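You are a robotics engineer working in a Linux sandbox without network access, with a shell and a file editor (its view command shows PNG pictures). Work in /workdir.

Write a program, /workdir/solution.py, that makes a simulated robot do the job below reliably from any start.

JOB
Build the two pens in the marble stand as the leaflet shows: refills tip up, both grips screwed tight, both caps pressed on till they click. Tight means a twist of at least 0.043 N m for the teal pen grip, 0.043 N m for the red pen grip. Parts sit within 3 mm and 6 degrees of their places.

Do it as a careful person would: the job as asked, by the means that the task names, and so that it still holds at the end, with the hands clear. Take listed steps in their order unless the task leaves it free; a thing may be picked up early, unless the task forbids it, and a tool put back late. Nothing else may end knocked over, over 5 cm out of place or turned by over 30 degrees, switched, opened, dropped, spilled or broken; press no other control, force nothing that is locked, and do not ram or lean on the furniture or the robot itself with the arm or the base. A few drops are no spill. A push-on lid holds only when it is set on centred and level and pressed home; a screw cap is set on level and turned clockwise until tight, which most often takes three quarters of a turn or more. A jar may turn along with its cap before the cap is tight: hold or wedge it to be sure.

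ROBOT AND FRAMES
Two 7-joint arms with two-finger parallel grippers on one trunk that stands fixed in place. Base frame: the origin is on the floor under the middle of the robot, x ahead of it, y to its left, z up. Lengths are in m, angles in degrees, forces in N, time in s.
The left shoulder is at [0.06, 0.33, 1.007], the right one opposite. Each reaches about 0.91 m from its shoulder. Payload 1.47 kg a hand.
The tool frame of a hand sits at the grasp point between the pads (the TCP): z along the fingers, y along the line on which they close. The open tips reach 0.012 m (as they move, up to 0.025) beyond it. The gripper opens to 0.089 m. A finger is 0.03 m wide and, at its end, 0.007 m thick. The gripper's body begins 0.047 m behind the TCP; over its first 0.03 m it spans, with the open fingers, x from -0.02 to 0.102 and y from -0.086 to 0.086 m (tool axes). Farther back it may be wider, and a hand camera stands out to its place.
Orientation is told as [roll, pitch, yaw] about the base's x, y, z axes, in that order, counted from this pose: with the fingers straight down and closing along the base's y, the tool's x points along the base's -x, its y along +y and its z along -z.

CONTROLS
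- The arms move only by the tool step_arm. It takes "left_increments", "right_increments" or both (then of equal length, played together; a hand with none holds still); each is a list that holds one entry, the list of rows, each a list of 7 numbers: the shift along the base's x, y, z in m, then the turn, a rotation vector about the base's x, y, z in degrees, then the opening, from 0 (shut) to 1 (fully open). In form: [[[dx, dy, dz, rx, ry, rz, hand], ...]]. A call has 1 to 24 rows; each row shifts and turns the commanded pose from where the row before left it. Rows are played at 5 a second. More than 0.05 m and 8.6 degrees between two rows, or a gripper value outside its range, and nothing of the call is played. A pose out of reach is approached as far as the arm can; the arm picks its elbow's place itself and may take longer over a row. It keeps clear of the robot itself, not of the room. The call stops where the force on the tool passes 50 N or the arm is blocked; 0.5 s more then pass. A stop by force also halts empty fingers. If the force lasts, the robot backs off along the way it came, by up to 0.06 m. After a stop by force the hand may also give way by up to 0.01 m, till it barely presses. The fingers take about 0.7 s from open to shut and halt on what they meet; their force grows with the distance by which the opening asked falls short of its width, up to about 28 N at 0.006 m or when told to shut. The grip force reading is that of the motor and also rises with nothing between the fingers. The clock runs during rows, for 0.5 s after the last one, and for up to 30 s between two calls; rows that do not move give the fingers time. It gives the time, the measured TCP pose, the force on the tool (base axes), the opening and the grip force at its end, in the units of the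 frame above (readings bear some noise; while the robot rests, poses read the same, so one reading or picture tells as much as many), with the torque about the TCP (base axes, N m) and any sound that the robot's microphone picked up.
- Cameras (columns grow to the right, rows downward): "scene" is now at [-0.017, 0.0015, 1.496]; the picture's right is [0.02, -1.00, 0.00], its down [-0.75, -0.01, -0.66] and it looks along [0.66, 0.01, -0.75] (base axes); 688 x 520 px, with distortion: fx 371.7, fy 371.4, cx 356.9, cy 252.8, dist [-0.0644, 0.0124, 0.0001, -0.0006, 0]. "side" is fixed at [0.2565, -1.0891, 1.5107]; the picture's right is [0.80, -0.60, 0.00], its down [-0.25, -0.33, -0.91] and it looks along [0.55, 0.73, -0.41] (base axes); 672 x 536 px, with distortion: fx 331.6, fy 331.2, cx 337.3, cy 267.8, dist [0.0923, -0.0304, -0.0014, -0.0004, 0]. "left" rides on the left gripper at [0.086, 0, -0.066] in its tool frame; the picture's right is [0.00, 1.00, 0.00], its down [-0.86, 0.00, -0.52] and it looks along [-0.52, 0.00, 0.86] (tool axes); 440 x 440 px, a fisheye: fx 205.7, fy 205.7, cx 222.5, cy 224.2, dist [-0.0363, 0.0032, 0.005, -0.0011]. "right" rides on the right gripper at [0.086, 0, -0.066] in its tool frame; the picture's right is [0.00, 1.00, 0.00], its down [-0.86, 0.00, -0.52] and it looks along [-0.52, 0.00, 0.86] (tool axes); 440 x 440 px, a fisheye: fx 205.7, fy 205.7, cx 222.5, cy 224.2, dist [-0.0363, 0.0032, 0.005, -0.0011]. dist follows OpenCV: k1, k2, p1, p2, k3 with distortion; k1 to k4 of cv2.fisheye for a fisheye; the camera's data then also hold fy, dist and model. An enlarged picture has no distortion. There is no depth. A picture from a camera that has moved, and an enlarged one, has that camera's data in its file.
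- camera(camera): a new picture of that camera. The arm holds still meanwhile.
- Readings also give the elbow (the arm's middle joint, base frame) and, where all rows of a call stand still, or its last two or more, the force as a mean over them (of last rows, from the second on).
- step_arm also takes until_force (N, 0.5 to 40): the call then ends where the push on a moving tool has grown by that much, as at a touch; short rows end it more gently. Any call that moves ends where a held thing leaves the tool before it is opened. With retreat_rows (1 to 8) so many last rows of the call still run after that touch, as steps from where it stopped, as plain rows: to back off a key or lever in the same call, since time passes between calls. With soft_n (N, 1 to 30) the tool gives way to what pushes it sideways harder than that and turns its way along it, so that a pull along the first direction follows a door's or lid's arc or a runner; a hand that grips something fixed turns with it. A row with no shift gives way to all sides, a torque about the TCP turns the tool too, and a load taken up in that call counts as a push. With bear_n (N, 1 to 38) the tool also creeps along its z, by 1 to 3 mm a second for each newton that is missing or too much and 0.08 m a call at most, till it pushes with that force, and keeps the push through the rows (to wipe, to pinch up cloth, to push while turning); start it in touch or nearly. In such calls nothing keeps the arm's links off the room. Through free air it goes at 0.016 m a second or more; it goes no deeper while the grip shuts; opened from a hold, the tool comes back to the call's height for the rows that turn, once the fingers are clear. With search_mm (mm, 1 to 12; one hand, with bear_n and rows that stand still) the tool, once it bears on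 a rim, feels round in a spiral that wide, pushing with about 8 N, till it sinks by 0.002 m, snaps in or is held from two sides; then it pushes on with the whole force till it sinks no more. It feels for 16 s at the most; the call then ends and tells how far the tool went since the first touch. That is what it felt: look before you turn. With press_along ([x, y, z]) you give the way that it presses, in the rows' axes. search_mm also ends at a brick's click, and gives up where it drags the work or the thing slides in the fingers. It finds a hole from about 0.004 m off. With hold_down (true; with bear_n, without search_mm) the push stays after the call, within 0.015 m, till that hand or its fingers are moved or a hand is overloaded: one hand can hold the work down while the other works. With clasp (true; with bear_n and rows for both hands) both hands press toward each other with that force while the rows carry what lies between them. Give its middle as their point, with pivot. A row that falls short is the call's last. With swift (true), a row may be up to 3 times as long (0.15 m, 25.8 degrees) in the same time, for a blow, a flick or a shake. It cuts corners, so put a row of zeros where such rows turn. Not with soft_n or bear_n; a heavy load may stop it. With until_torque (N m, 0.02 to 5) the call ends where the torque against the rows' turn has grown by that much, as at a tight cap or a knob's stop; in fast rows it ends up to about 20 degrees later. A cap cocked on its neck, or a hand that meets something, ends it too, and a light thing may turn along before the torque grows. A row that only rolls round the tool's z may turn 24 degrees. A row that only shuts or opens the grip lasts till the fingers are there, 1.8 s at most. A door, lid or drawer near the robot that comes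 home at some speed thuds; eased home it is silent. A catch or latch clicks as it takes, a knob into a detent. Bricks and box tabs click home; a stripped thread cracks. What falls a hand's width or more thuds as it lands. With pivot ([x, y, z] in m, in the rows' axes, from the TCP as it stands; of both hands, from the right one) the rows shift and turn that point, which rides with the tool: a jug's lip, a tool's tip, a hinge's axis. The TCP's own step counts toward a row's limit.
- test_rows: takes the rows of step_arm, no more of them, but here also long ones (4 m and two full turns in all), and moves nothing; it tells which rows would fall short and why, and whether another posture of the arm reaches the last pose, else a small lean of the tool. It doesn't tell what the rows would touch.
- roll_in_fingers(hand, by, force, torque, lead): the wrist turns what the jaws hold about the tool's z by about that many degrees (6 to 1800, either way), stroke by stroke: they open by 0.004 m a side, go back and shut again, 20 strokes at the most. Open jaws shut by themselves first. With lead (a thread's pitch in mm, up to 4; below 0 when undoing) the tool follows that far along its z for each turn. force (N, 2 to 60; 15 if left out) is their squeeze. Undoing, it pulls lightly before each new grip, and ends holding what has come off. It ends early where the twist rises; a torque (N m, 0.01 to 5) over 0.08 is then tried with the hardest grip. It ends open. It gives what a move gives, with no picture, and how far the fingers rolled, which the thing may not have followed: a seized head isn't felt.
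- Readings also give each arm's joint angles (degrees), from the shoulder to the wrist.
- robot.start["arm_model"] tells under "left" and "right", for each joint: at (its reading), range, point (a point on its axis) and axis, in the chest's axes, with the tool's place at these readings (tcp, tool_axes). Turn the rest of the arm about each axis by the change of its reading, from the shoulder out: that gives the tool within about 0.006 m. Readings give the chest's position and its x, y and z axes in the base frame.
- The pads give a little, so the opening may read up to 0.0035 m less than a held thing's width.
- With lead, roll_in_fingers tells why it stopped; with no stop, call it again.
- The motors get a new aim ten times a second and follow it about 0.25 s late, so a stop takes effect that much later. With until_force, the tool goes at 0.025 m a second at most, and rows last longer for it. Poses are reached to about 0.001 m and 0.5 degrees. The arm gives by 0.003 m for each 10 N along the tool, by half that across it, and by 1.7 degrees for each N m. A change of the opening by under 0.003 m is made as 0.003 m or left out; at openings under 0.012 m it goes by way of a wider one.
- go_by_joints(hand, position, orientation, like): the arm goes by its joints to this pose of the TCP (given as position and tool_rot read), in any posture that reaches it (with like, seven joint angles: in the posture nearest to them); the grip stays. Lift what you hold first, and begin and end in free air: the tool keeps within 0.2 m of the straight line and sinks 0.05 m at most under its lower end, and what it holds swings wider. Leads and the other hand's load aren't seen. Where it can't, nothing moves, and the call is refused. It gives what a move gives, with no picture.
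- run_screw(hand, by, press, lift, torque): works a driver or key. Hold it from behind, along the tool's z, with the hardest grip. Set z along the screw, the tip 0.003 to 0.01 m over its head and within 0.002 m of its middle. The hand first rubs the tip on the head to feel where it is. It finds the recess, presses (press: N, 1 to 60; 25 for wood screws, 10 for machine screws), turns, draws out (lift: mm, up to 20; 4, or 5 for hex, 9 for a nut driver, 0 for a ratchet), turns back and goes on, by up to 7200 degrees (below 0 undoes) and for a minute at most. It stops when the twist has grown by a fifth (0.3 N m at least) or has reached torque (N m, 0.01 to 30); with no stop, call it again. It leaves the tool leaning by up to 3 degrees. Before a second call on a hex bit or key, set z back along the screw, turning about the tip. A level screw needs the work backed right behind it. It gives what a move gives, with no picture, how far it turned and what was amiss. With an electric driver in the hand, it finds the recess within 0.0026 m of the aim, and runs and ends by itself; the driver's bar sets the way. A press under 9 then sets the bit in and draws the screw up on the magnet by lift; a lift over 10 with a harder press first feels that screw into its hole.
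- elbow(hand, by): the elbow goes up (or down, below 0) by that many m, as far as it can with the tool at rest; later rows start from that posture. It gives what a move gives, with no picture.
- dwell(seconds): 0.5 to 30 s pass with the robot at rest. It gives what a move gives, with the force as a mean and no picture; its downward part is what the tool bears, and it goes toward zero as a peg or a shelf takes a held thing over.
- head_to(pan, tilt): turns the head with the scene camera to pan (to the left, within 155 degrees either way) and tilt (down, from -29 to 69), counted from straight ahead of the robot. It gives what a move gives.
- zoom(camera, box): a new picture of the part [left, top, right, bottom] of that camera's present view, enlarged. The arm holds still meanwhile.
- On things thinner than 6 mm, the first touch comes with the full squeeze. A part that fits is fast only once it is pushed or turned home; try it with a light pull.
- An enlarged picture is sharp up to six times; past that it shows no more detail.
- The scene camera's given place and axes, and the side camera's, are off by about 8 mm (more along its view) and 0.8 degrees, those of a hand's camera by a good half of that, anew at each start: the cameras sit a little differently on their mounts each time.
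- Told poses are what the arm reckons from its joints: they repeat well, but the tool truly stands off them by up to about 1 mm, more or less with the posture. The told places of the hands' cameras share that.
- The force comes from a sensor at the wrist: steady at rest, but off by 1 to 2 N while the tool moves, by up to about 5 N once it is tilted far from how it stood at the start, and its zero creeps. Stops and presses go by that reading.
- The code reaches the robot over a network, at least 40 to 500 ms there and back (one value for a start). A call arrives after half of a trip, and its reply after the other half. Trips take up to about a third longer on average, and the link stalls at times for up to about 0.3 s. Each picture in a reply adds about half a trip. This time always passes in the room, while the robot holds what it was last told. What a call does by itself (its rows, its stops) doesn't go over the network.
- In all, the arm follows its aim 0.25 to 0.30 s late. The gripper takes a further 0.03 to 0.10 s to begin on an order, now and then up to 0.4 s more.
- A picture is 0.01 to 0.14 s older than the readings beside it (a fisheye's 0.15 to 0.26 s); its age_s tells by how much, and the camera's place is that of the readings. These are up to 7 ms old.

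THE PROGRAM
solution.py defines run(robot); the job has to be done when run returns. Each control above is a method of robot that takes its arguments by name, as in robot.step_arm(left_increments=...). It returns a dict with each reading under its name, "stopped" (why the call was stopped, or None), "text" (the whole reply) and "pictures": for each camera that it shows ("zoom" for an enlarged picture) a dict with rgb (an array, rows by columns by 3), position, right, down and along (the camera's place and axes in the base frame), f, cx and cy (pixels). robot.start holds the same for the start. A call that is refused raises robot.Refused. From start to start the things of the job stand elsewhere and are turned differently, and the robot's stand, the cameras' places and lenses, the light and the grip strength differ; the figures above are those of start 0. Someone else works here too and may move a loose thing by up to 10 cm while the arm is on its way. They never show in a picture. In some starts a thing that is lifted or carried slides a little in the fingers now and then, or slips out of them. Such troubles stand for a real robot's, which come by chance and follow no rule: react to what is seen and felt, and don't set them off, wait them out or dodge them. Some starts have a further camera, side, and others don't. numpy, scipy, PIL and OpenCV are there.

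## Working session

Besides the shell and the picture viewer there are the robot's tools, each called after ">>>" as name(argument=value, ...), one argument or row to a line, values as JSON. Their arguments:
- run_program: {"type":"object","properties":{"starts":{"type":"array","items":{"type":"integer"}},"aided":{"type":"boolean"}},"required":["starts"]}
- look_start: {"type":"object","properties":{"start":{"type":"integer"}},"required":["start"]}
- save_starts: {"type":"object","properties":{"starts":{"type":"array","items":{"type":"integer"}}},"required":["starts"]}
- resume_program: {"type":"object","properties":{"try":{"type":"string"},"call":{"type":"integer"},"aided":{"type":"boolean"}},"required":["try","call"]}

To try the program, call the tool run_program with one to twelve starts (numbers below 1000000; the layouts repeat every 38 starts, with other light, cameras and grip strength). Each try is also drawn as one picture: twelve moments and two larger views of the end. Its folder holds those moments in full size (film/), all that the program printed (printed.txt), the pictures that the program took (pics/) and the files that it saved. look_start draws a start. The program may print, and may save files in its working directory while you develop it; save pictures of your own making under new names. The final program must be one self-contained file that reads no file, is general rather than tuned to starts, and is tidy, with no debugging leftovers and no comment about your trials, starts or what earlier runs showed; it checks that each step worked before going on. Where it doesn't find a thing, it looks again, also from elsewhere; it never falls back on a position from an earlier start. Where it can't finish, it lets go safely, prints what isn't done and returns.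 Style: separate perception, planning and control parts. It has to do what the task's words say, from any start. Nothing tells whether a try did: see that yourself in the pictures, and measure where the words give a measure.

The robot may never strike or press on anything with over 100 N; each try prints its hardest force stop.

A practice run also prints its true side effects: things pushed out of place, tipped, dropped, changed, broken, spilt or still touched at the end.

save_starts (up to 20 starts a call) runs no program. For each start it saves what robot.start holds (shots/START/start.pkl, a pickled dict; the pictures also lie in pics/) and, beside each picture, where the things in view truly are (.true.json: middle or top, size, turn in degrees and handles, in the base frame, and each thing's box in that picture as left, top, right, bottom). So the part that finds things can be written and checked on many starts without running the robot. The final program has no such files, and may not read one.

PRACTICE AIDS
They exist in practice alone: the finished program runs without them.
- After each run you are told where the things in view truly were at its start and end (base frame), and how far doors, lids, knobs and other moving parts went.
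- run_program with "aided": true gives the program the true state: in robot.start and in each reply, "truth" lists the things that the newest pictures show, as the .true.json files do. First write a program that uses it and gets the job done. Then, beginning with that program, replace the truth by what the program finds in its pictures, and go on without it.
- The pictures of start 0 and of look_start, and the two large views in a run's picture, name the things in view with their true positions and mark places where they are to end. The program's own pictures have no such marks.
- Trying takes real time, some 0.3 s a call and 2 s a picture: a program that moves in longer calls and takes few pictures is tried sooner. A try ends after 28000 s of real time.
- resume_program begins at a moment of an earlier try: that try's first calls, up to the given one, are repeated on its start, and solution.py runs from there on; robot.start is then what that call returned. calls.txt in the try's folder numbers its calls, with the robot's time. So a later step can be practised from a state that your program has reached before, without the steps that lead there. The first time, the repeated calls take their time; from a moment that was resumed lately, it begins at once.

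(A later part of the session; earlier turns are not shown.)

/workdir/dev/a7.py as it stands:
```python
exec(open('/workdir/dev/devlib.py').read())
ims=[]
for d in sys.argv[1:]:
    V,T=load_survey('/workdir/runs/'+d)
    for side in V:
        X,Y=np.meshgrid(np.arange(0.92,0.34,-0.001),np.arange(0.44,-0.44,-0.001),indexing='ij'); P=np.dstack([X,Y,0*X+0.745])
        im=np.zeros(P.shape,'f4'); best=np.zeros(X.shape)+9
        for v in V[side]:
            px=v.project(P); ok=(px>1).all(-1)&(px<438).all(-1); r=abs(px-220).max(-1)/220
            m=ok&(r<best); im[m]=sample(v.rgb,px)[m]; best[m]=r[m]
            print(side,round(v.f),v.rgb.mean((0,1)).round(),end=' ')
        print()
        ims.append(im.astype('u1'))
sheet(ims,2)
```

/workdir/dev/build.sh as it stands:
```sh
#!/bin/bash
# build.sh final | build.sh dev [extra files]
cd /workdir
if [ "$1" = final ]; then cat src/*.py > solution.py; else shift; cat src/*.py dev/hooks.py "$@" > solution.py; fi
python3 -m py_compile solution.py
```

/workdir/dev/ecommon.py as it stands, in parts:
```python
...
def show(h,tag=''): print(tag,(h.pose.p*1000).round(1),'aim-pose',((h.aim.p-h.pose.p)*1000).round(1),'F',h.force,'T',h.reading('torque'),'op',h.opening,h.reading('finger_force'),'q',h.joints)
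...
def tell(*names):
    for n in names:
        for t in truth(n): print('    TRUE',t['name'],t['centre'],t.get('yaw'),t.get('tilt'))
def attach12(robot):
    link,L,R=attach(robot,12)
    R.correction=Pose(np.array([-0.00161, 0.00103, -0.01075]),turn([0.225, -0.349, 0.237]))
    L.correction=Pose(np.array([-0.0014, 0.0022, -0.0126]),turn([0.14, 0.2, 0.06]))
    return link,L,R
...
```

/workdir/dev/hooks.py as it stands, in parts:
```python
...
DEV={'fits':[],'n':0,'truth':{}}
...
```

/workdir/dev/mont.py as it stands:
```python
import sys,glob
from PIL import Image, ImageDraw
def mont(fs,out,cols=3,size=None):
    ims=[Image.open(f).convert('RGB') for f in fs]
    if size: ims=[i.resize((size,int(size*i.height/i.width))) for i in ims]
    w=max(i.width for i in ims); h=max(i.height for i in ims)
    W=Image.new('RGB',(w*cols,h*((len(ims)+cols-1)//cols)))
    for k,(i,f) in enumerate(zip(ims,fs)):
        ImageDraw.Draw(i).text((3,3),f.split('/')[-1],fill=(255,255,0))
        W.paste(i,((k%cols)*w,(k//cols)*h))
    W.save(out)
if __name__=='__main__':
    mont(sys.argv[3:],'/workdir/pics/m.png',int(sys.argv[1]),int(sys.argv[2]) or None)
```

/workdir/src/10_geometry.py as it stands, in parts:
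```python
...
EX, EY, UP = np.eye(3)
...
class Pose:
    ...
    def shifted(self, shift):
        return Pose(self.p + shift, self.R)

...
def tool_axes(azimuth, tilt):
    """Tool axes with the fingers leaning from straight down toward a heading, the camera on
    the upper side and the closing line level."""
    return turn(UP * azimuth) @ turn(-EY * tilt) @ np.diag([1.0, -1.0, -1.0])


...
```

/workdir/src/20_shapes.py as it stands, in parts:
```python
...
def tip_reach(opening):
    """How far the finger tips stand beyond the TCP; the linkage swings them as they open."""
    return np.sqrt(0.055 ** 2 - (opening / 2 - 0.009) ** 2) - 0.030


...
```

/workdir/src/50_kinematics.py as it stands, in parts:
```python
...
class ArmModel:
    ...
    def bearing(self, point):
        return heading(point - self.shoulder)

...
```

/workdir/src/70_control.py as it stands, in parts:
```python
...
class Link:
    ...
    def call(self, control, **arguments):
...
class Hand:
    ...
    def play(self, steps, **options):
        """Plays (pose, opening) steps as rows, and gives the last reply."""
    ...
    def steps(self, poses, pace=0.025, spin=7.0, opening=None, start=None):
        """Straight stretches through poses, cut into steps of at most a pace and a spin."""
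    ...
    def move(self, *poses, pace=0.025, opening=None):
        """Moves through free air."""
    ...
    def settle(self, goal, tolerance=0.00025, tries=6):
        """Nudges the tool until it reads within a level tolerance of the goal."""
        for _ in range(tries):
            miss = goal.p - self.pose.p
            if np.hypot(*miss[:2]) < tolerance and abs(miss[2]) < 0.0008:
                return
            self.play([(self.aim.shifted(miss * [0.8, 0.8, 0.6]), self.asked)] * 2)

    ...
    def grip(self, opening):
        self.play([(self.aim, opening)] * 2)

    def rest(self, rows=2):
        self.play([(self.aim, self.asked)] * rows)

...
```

View /workdir/pics/m.png

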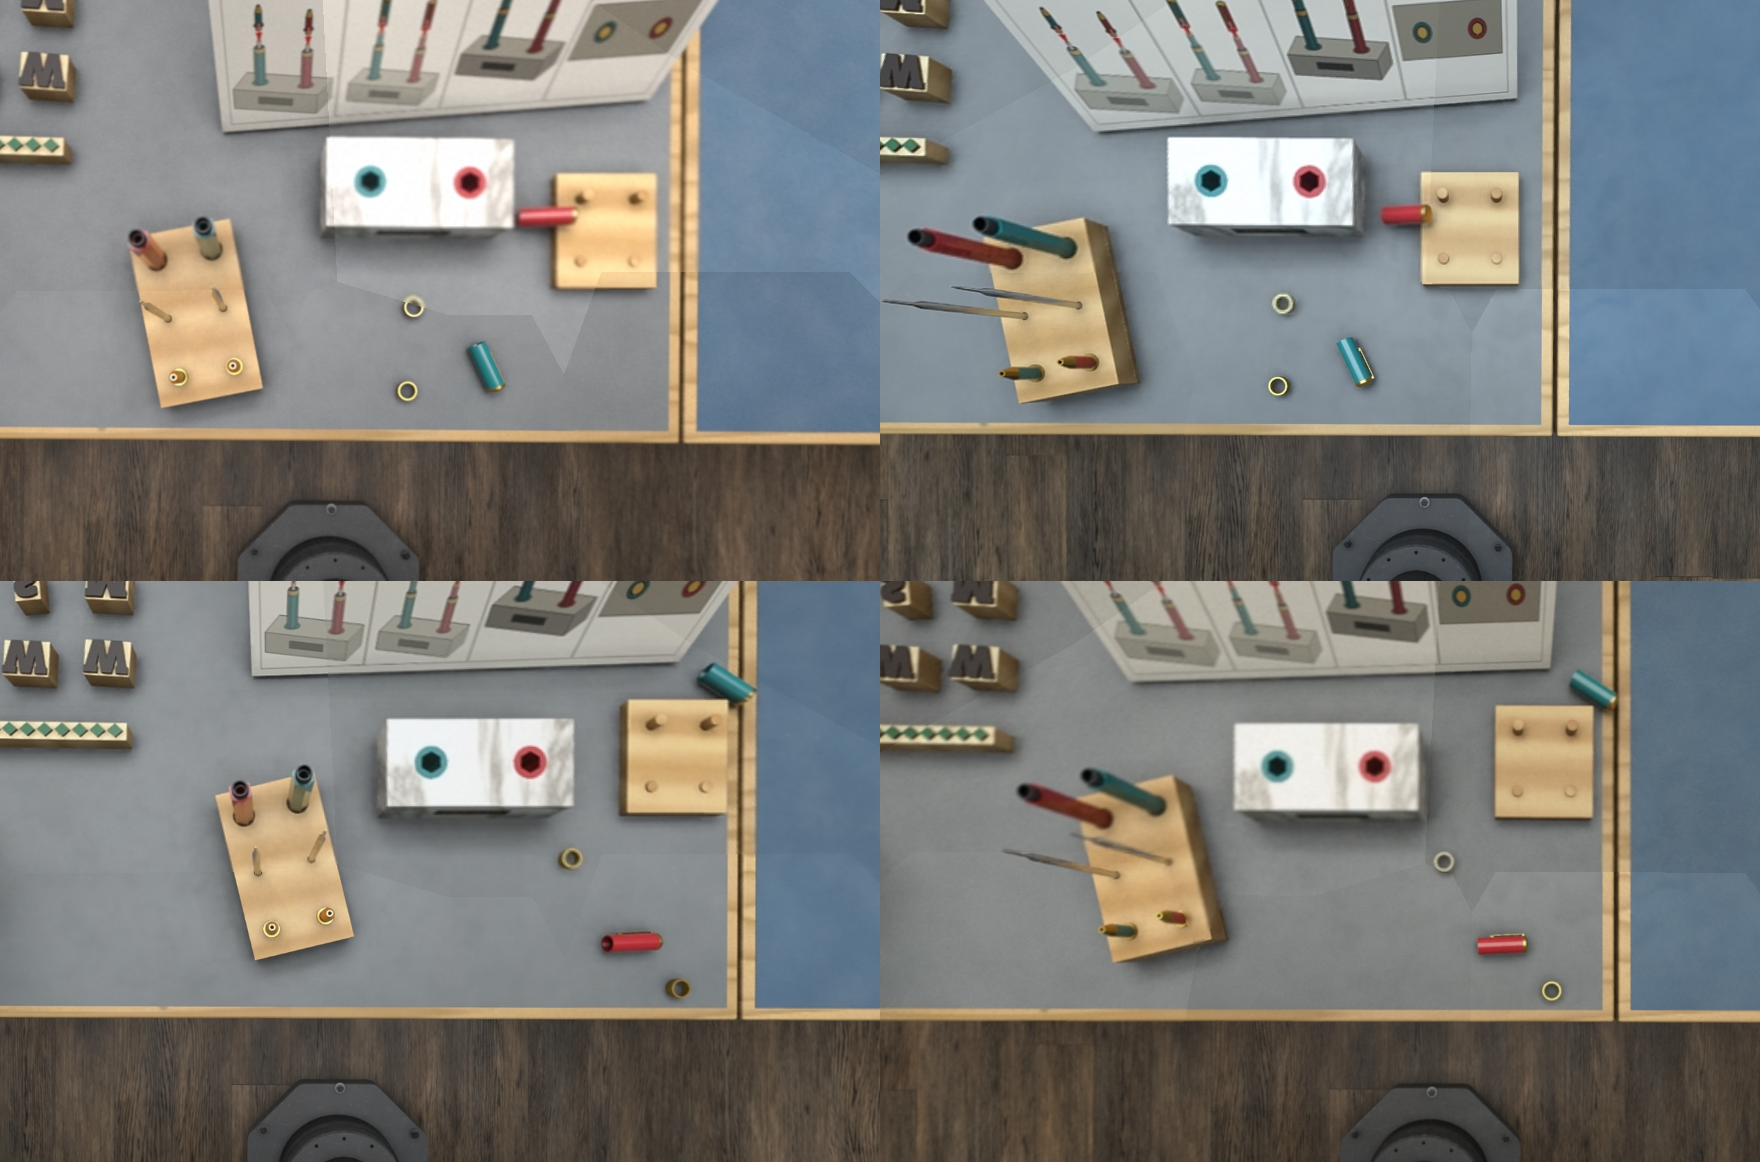

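```bash
cd /workdir
cat > dev/e15.py <<'EOF'
def run(robot):
    link,L,R=attach12(robot); h=R
    axis=np.array([0.6203,0.0808,0.88]); h.asked=0
    h.grip(0.03); h.move(h.aim.shifted(UP*0.05))
    b=h.model.bearing(axis)
    def at(az): return Pose(np.r_[axis[:2],0.848+tip_reach(0.012)],tool_axes(az,0))
    h.move(at(b).shifted(UP*0.05)); h.move(at(b+120).shifted(UP*0.05)); h.move(at(b+120),pace=0.01); h.settle(at(b+120)); show(h,'down')
    for op in (0.0105,0.009,0.0):
        h.grip(0.024); h.play(h.steps([at(b),at(b+120)],spin=20)); h.settle(at(b+120)); h.rest(4); show(h,'open')
        h.grip(op); h.rest(3); show(h,'shut %s'%op)
        for az in (b+80,b,b-120):
            h.play(h.steps([at(az)],spin=20)); show(h,'turned'); h.rest(4); show(h,'rest'); tell('teal pen grip','teal pen barrel')
    h.grip(0.024); h.play(h.steps([at(b)],spin=20)); show(h,'open')
    DEV['verbose']=1
    for force,tq in ((40,0.079),(60,0.2),(60,0.5)):
        r=link.call('roll_in_fingers',hand='right',by=120,force=force,torque=tq); print(r['text'].split('\n')[-3:]); tell('teal pen grip','teal pen barrel')
EOF
dev/build.sh dev dev/ecommon.py dev/e15.py
```

```text
(no output)
```

>>> resume_program(
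  try="014_start12",
  call=445,
  aided=true,
)

```text
start 12: the program ran to its end; ended at 797 s after 67 calls; force stops 0; side effects: none; picture: runs/024_start12/film.png
truly, at the start (base frame, m): teal pen barrel middle [0.552, 0.181, 0.794], turned -96.0 degrees; brass ring middle [0.594, -0.081, 0.744], turned -162.0 degrees; pen refill middle [0.503, 0.239, 0.809], turned -96.0 degrees; red pen barrel middle [0.558, 0.233, 0.794], turned -96.0 degrees; brass ring middle [0.416, 0.007, 0.744], turned -46.0 degrees; pen refill middle [0.497, 0.187, 0.809], turned -96.0 degrees; teal pen grip middle [0.448, 0.245, 0.78], turned -96.0 degrees; teal pen cap middle [0.532, 0.09, 0.748], turned -57.0 degrees; red pen grip middle [0.443, 0.193, 0.78], turned -96.0 degrees; red pen cap middle [0.534, -0.205, 0.76], turned 62.0 degrees; marble pen stand middle [0.62, 0.035, 0.76], turned -90.0 degrees; peg board middle [0.577, -0.172, 0.752], turned -90.0 degrees; diamond border block middle [0.66, 0.46, 0.752], turned 89.0 degrees; leaflet middle [0.496, 0.73, 0.873], turned 90.0 degrees; barrel rack middle [0.5, 0.213, 0.754], turned -96.0 degrees; letter w block middle [0.729, 0.462, 0.752], turned 87.0 degrees
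truly, at the end (base frame, m): teal pen barrel middle [0.62, 0.08, 0.796], turned -95.0 degrees; brass ring middle [0.62, -0.01, 0.84], turned -133.0 degrees; red pen barrel middle [0.62, -0.01, 0.796], turned -90.0 degrees; brass ring middle [0.62, 0.08, 0.84], turned -37.0 degrees; pen refill middle [0.62, -0.011, 0.816], turned -122.0 degrees; teal pen grip middle [0.62, 0.08, 0.856], turned -88.0 degrees; teal pen cap middle [0.532, 0.09, 0.748], turned -57.0 degrees; red pen grip middle [0.442, 0.193, 0.78], turned -96.0 degrees; red pen cap middle [0.534, -0.205, 0.76], turned 62.0 degrees; marble pen stand middle [0.62, 0.035, 0.76], turned -90.0 degrees; leaflet middle [0.793, 0.002, 0.873], turned -92.0 degrees; barrel rack middle [0.499, 0.213, 0.754], turned -96.0 degrees; peg board middle [0.577, -0.172, 0.752], turned -90.0 degrees; letter w block middle [0.729, 0.384, 0.752], turned 86.0 degrees; letter m block middle [0.802, 0.384, 0.752], turned 87.0 degrees; diamond border block middle [0.66, 0.46, 0.752], turned 89.0 degrees
  0.13] op 0.0122 27.6 q [ 34.6  53.8   3.9  51.9  -3.5  74.3 -78.4]
rest [619.3  81.3 873.3] aim-pose [ 1.  -0.5 -0.4] F [ 0.1 -2.3 -2.2] T [-0.01  0.08  0.12] op 0.0122 28.4 q [ 34.6  53.8   3.9  51.8  -3.6  74.4 -78.5]
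    TRUE teal pen grip [0.62, 0.08, 0.856] -89.0 0
    TRUE teal pen barrel [0.62, 0.08, 0.796] -96.0 0
turned [620.3  81.2 873.8] aim-pose [ 0.  -0.4 -0.9] F [ 2.7 -1.3 -0.7] T [ 0.01 -0.02  0.12] op 0.0122 28.1 q [40.1 54.2 -8.  51.4  6.6 74.7 -2.3]
rest [620.2  81.2 873.8] aim-pose [ 0.1 -0.4 -0.9] F [ 2.6 -1.3 -0.6] T [ 0.01 -0.02  0.12] op 0.0122 28.0 q [40.2 54.1 -8.  51.5  6.6 74.6 -2.3]
    TRUE teal pen grip [0.619, 0.08, 0.856] -89.0 0
    TRUE teal pen barrel [0.62, 0.08, 0.796] -96.0 0
turned [619.5  82.2 874.2] aim-pose [ 0.8 -1.4 -1.3] F [ 0.9  1.  -1.1] T [0.09 0.   0.03] op 0.0115 27.5 q [ 49.1  56.6 -27.8  51.   24.1  76.7 111.1]
rest [619.6  81.8 874.2] aim-pose [ 0.7 -1.  -1.3] F [ 0.2  1.5 -0.2] T [0.12 0.02 0.03] op 0.0115 28.2 q [ 49.   56.6 -27.8  51.   24.   76.7 110.9]
    TRUE teal pen grip [0.62, 0.08, 0.856] -88.0 0
    TRUE teal pen barrel [0.62, 0.08, 0.796] -95.0 0
open [620.   81.6 873.7] aim-pose [ 0.3 -0.8 -0.8] F [ 0.2 -0.2  0.2] T [0.05 0.04 0.  ] op 0.024 0.0 q [41.  54.6 -9.8 50.9  8.1 75.2 -3.1]
   call 65 roll_in_fingers {'hand': 'right', 'by': 120, 'force': 40, 'torque': 0.079} [0.6202, 0.0816, 0.8736] F [0.3, -0.2, 0.2] T [0.04, 0.06, 0.0] op 0.0189 0.0 {'stopped': 'the twist at the wrist rose to the torque asked for', 'fingers rolled': 8.0, 'strokes': 2}
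['fingers rolled: 8.0', 'strokes: 2', 'stopped: the twist at the wrist rose to the torque asked for']
    TRUE teal pen grip [0.62, 0.08, 0.856] -85.0 0
    TRUE teal pen barrel [0.62, 0.08, 0.796] -91.0 0
   call 66 roll_in_fingers {'hand': 'right', 'by': 120, 'force': 60, 'torque': 0.2} [0.6204, 0.0811, 0.8734] F [0.2, -0.3, 0.3] T [0.07, 0.04, 0.0] op 0.0189 0.0 {'fingers rolled': 120.0, 'strokes': 3}
['head pan, tilt: [4.1, 52.8]', 'fingers rolled: 120.0', 'strokes: 3']
    TRUE teal pen grip [0.62, 0.08, 0.856] -87.0 0
    TRUE teal pen barrel [0.62, 0.08, 0.796] -94.0 0
   call 67 roll_in_fingers {'hand': 'right', 'by': 120, 'force': 60, 'torque': 0.5} [0.6198, 0.0808, 0.8735] F [0.0, -0.2, 0.4] T [0.04, 0.02, 0.0] op 0.0189 0.0 {'fingers rolled': 120.0, 'strokes': 2}
['head pan, tilt: [4.1, 52.8]', 'fingers rolled: 120.0', 'strokes: 2']
    TRUE teal pen grip [0.62, 0.08, 0.856] -88.0 0
    TRUE teal pen barrel [0.62, 0.08, 0.796] -95.0 0
```

```bash
cd /workdir; cut -c1-200 runs/024_start12/printed.txt | head -70
```

```text
down [620.3  80.5 872.7] aim-pose [ 0.5 -1.3 -0.3] F [ 0.3 -0.4  0.1] T [0.06 0.07 0.  ] op 0.0301 0.1 q [  30.8   54.2   11.3   51.9   -9.7   74.5 -116.1]
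open [620.2  81.2 872.7] aim-pose [ 0.6 -1.8 -0.9] F [ 0.4 -0.2  0.2] T [ 0.03  0.08 -0.01] op 0.024 0.1 q [  30.9   54.    11.3   52.4   -9.8   74.1 -116.2]
shut 0.0105 [619.8  80.7 872.4] aim-pose [ 1.  -1.3 -0.6] F [ 0.3 -0.2  0.1] T [ 0.03  0.06 -0.01] op 0.0122 17.9 q [  30.9   54.    11.3   52.4   -9.8   74.1 -116.2]
turned [619.7  81.5 872.8] aim-pose [ 0.6 -0.7  0.1] F [ 0.2 -2.1 -1.3] T [-0.04  0.04  0.05] op 0.0122 15.6 q [ 33.8  54.2   5.4  51.3  -4.6  74.7 -78.3]
rest [619.7  81.7 872.8] aim-pose [ 0.6 -0.9  0.1] F [ 0.2 -2.4 -1.5] T [-0.04  0.05  0.05] op 0.0122 15.4 q [ 33.8  54.2   5.4  51.3  -4.6  74.7 -78.3]
    TRUE teal pen grip [0.62, 0.081, 0.856] -89.0 0
    TRUE teal pen barrel [0.62, 0.08, 0.796] -95.0 0
turned [620.7  81.3 873.8] aim-pose [-0.4 -0.5 -0.9] F [ 2.5 -0.9 -0.4] T [-0.01 -0.03  0.04] op 0.0122 15.8 q [41.  54.6 -9.8 50.9  8.1 75.  -3.1]
rest [620.4  81.5 873.8] aim-pose [-0.1 -0.7 -0.9] F [ 2.5 -1.2  0.1] T [-0.04 -0.03  0.05] op 0.0122 15.2 q [41.  54.6 -9.8 50.9  8.  75.1 -3.3]
    TRUE teal pen grip [0.619, 0.08, 0.856] -88.0 0
    TRUE teal pen barrel [0.62, 0.08, 0.796] -95.0 1
turned [619.8  83.  873.3] aim-pose [ 0.5 -2.2 -0.4] F [0.6 0.5 0. ] T [0.1  0.03 0.01] op 0.0115 15.2 q [ 48.1  56.9 -26.1  49.9  22.5  77.2 111.4]
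rest [619.9  82.4 873.4] aim-pose [ 0.4 -1.6 -0.5] F [-0.1  0.9  0.1] T [0.1  0.03 0.02] op 0.0115 15.1 q [ 48.1  56.8 -26.   50.1  22.6  77.  111.4]
    TRUE teal pen grip [0.62, 0.079, 0.856] -88.0 0
    TRUE teal pen barrel [0.62, 0.08, 0.796] -95.0 0
open [619.7  80.3 872.6] aim-pose [ 0.9 -1.1 -0.7] F [ 0.3 -0.2  0. ] T [0.04 0.06 0.  ] op 0.024 0.0 q [  30.8   54.    11.5   52.4  -10.    74.2 -116. ]
shut 0.009 [619.7  80.3 872.6] aim-pose [ 0.9 -1.1 -0.7] F [ 0.3 -0.2  0. ] T [0.04 0.05 0.  ] op 0.0122 17.6 q [  30.8   54.    11.5   52.4  -10.    74.2 -116. ]
turned [619.4  81.4 872.7] aim-pose [ 0.9 -0.6  0.2] F [-0.7 -0.8 -2. ] T [0.03 0.03 0.04] op 0.0122 15.3 q [ 35.1  54.5   2.8  50.7  -2.6  75.2 -79.1]
rest [619.4  81.4 872.8] aim-pose [ 0.9 -0.6  0.1] F [-0.7 -0.8 -2.2] T [0.03 0.05 0.05] op 0.0122 15.7 q [ 35.1  54.5   2.8  50.7  -2.6  75.2 -79.2]
    TRUE teal pen grip [0.62, 0.08, 0.856] -89.0 0
    TRUE teal pen barrel [0.62, 0.08, 0.796] -95.0 0
turned [620.4  81.4 873.7] aim-pose [-0.1 -0.6 -0.8] F [ 2.5 -1.4 -1. ] T [ 0.01 -0.05  0.06] op 0.0122 16.5 q [40.4 55.  -8.9 50.   7.4 75.8 -2.5]
rest [620.2  81.6 873.7] aim-pose [ 0.1 -0.8 -0.8] F [ 2.3 -1.5 -0.7] T [-0.01 -0.05  0.06] op 0.0122 15.5 q [40.5 55.  -8.9 50.   7.4 75.8 -2.6]
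    TRUE teal pen grip [0.619, 0.081, 0.856] -88.0 0
    TRUE teal pen barrel [0.62, 0.08, 0.796] -95.0 1
turned [619.6  82.6 873.8] aim-pose [ 0.7 -1.8 -0.9] F [ 0.8  0.2 -0.6] T [ 0.08 -0.02  0.01] op 0.0115 15.2 q [ 49.3  57.1 -28.6  50.3  24.6  77.2 110.7]
rest [619.7  82.2 873.7] aim-pose [ 0.6 -1.4 -0.8] F [ 0.3  0.  -0.1] T [0.07 0.03 0.  ] op 0.0115 14.7 q [ 49.3  57.  -28.6  50.5  24.6  77.1 110.7]
    TRUE teal pen grip [0.62, 0.08, 0.856] -88.0 0
    TRUE teal pen barrel [0.62, 0.08, 0.796] -95.0 0
open [620.9  80.8 873.3] aim-pose [ 0.8 -0.9 -1.4] F [ 0.2 -0.2  0.1] T [0.04 0.03 0.  ] op 0.024 0.1 q [  31.6   54.4    9.8   51.4   -8.5   74.7 -116.5]
shut 0.0 [620.9  80.8 873.3] aim-pose [ 0.8 -0.9 -1.4] F [ 0.1 -0.3  0.1] T [0.04 0.03 0.  ] op 0.0122 28.2 q [  31.6   54.4    9.8   51.4   -8.5   74.7 -116.5]
turned [619.3  81.2 873.3] aim-pose [ 1.  -0.4 -0.4] F [ 0.1 -2.  -0.6] T [0.02 0.1  0.13] op 0.0122 27.6 q [ 34.6  53.8   3.9  51.9  -3.5  74.3 -78.4]
rest [619.3  81.3 873.3] aim-pose [ 1.  -0.5 -0.4] F [ 0.1 -2.3 -2.2] T [-0.01  0.08  0.12] op 0.0122 28.4 q [ 34.6  53.8   3.9  51.8  -3.6  74.4 -78.5]
    TRUE teal pen grip [0.62, 0.08, 0.856] -89.0 0
    TRUE teal pen barrel [0.62, 0.08, 0.796] -96.0 0
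turned [620.3  81.2 873.8] aim-pose [ 0.  -0.4 -0.9] F [ 2.7 -1.3 -0.7] T [ 0.01 -0.02  0.12] op 0.0122 28.1 q [40.1 54.2 -8.  51.4  6.6 74.7 -2.3]
rest [620.2  81.2 873.8] aim-pose [ 0.1 -0.4 -0.9] F [ 2.6 -1.3 -0.6] T [ 0.01 -0.02  0.12] op 0.0122 28.0 q [40.2 54.1 -8.  51.5  6.6 74.6 -2.3]
    TRUE teal pen grip [0.619, 0.08, 0.856] -89.0 0
    TRUE teal pen barrel [0.62, 0.08, 0.796] -96.0 0
turned [619.5  82.2 874.2] aim-pose [ 0.8 -1.4 -1.3] F [ 0.9  1.  -1.1] T [0.09 0.   0.03] op 0.0115 27.5 q [ 49.1  56.6 -27.8  51.   24.1  76.7 111.1]
rest [619.6  81.8 874.2] aim-pose [ 0.7 -1.  -1.3] F [ 0.2  1.5 -0.2] T [0.12 0.02 0.03] op 0.0115 28.2 q [ 49.   56.6 -27.8  51.   24.   76.7 110.9]
    TRUE teal pen grip [0.62, 0.08, 0.856] -88.0 0
    TRUE teal pen barrel [0.62, 0.08, 0.796] -95.0 0
open [620.   81.6 873.7] aim-pose [ 0.3 -0.8 -0.8] F [ 0.2 -0.2  0.2] T [0.05 0.04 0.  ] op 0.024 0.0 q [41.  54.6 -9.8 50.9  8.1 75.2 -3.1]
   call 65 roll_in_fingers {'hand': 'right', 'by': 120, 'force': 40, 'torque': 0.079} [0.6202, 0.0816, 0.8736] F [0.3, -0.2, 0.2] T [0.04, 0.06, 0.0] op 0.0189 0.0 {'stopped': 'the twist at the wrist 
['fingers rolled: 8.0', 'strokes: 2', 'stopped: the twist at the wrist rose to the torque asked for']
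    TRUE teal pen grip [0.62, 0.08, 0.856] -85.0 0
    TRUE teal pen barrel [0.62, 0.08, 0.796] -91.0 0
   call 66 roll_in_fingers {'hand': 'right', 'by': 120, 'force': 60, 'torque': 0.2} [0.6204, 0.0811, 0.8734] F [0.2, -0.3, 0.3] T [0.07, 0.04, 0.0] op 0.0189 0.0 {'fingers rolled': 120.0, 'strokes': 3
['head pan, tilt: [4.1, 52.8]', 'fingers rolled: 120.0', 'strokes: 3']
    TRUE teal pen grip [0.62, 0.08, 0.856] -87.0 0
    TRUE teal pen barrel [0.62, 0.08, 0.796] -94.0 0
   call 67 roll_in_fingers {'hand': 'right', 'by': 120, 'force': 60, 'torque': 0.5} [0.6198, 0.0808, 0.8735] F [0.0, -0.2, 0.4] T [0.04, 0.02, 0.0] op 0.0189 0.0 {'fingers rolled': 120.0, 'strokes': 2
['head pan, tilt: [4.1, 52.8]', 'fingers rolled: 120.0', 'strokes: 2']
    TRUE teal pen grip [0.62, 0.08, 0.856] -88.0 0
    TRUE teal pen barrel [0.62, 0.08, 0.796] -95.0 0
```

```bash
cd /workdir
ls runs/015_start12/pics/*.png runs/019_start12/pics/*.png runs/020_start12/pics/*.png runs/022_start12/pics/*.png runs/010_start12/pics/*.png runs/012_start12/pics/*.png | tr '\n' ' '; python3 dev/mont.py 4 0 runs/015_start12/pics/*.png runs/019_start12/pics/*.png runs/022_start12/pics/*.png runs/020_start12/pics/*.png
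```

```text
runs/010_start12/pics/184_zoom.png runs/010_start12/pics/186_zoom.png runs/010_start12/pics/193_zoom.png runs/010_start12/pics/194_zoom.png runs/010_start12/pics/203_zoom.png runs/010_start12/pics/204_zoom.png runs/010_start12/pics/210_zoom.png runs/010_start12/pics/213_zoom.png runs/010_start12/pics/219_zoom.png runs/010_start12/pics/227_zoom.png runs/010_start12/pics/234_zoom.png runs/010_start12/pics/235_zoom.png runs/010_start12/pics/244_zoom.png runs/010_start12/pics/245_zoom.png runs/010_start12/pics/249_zoom.png runs/010_start12/pics/252_zoom.png runs/012_start12/pics/261_zoom.png runs/012_start12/pics/265_zoom.png runs/012_start12/pics/272_zoom.png runs/012_start12/pics/282_zoom.png runs/015_start12/pics/507_zoom.png runs/015_start12/pics/511_zoom.png runs/015_start12/pics/513_zoom.png runs/015_start12/pics/518_zoom.png runs/015_start12/pics/524_zoom.png runs/019_start12/pics/526_zoom.png runs/019_start12/pics/527_zoom.png runs/019_start12/pics/531_zoom.png runs/019_start12/pics/533_zoom.png runs/019_start12/pics/537_zoom.png runs/020_start12/pics/560_zoom.png runs/020_start12/pics/562_zoom.png runs/022_start12/pics/560_zoom.png 
```

View /workdir/pics/m.png

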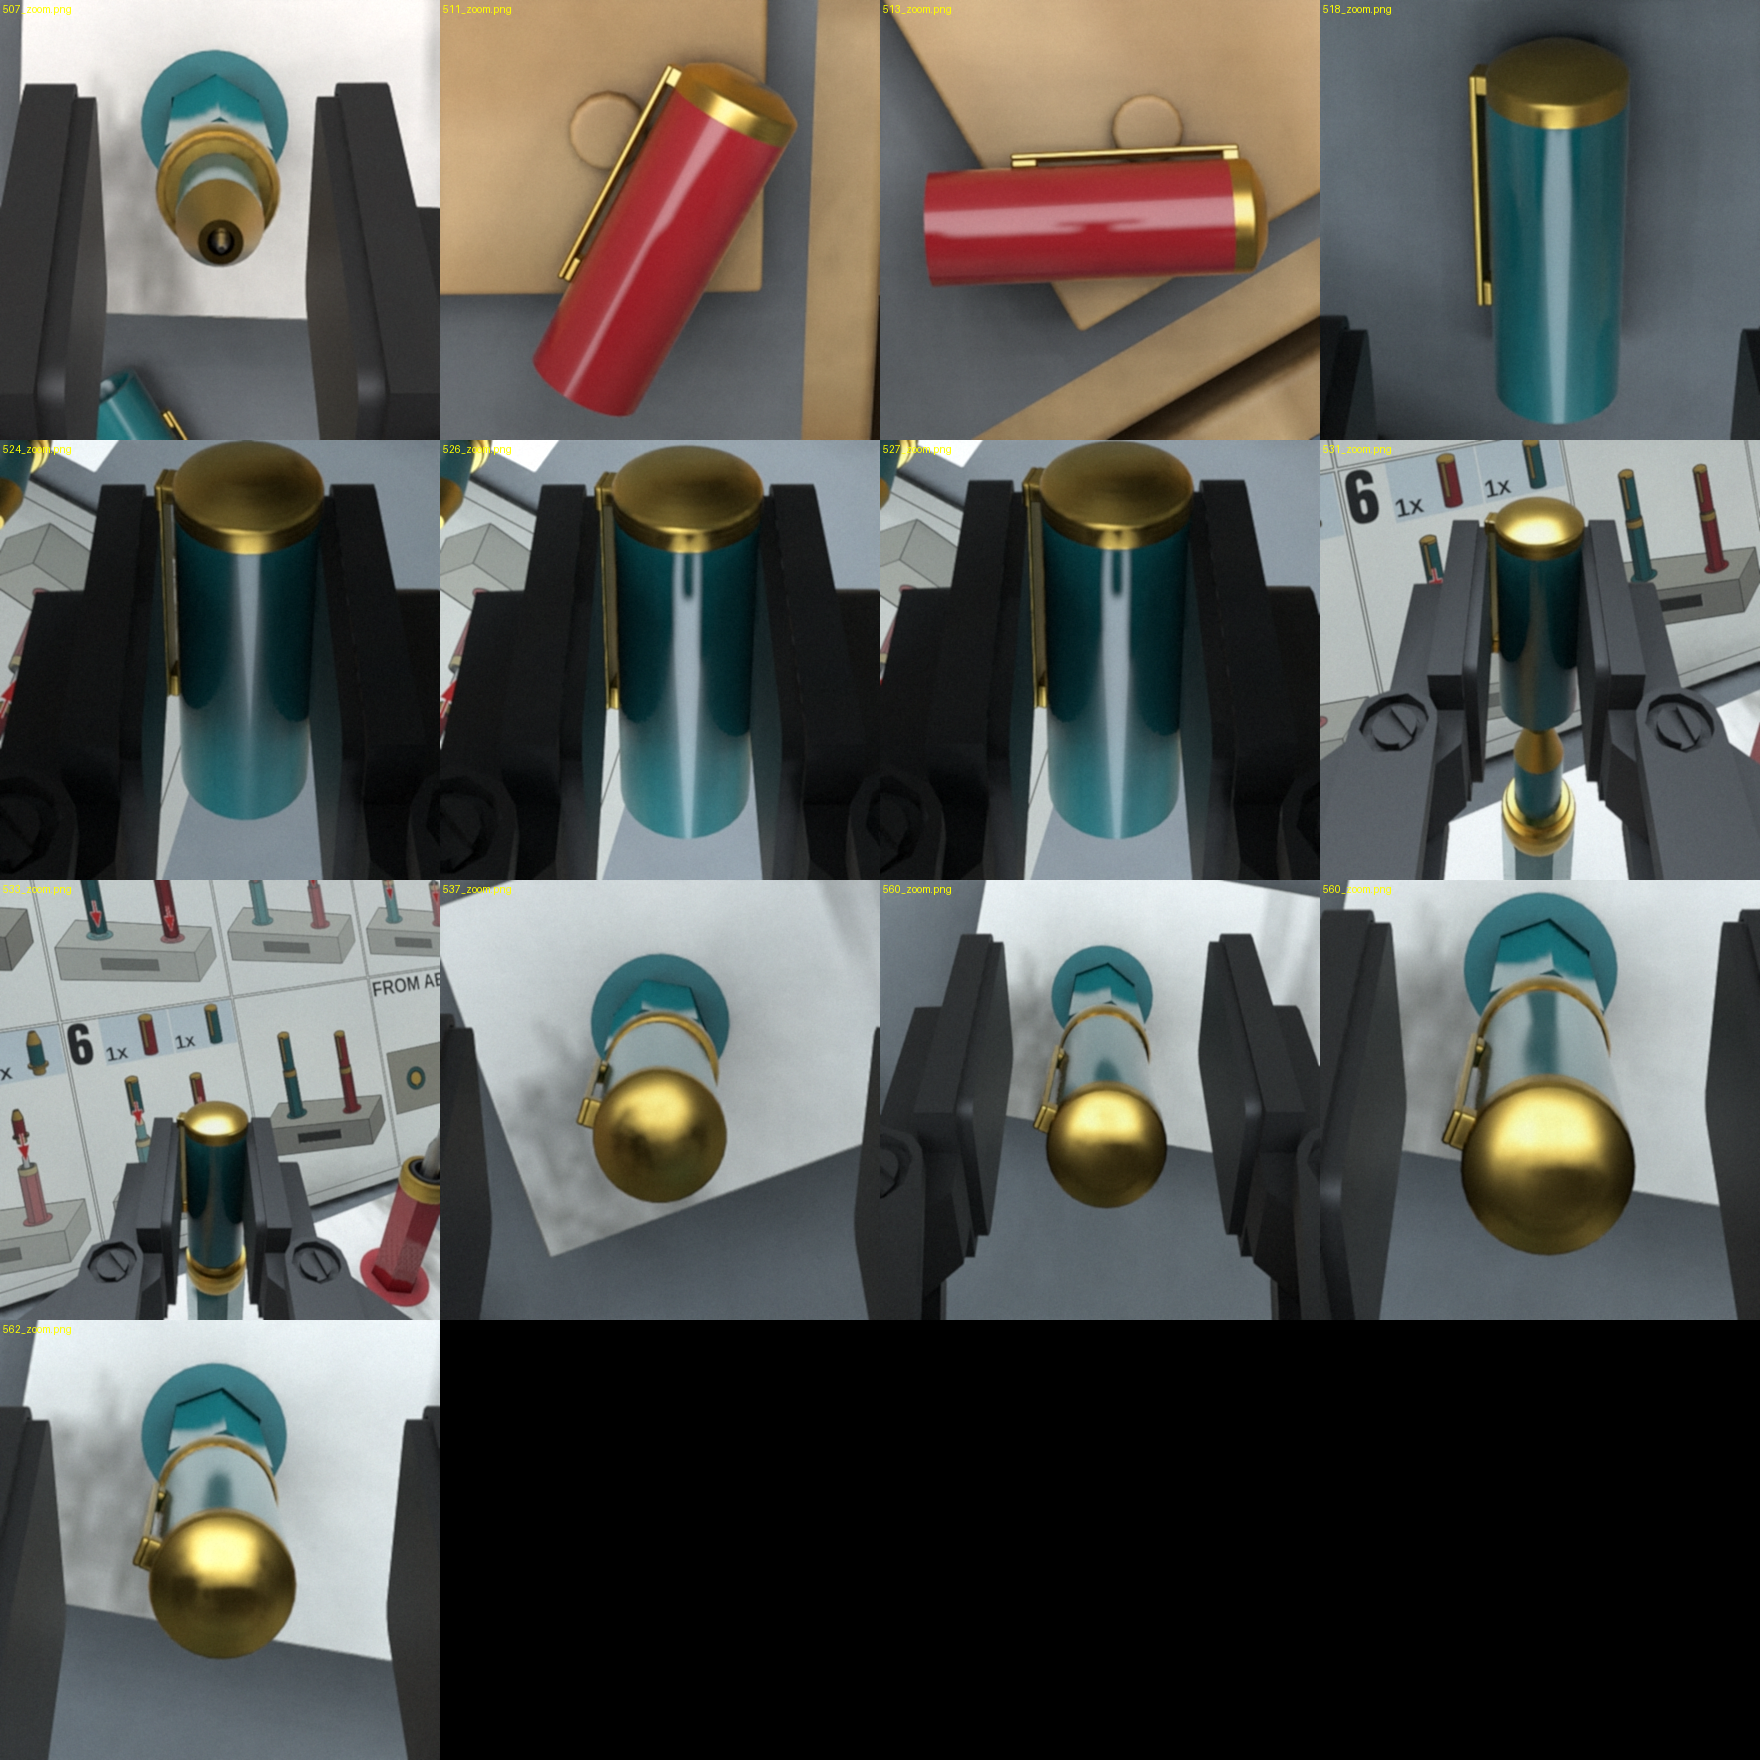

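```bash
cd /workdir; P=runs/010_start12/pics; python3 dev/mont.py 4 0 $P/184_zoom.png $P/193_zoom.png $P/194_zoom.png $P/204_zoom.png $P/213_zoom.png $P/219_zoom.png $P/235_zoom.png $P/252_zoom.png runs/012_start12/pics/*.png
```

```text
(no output)
```

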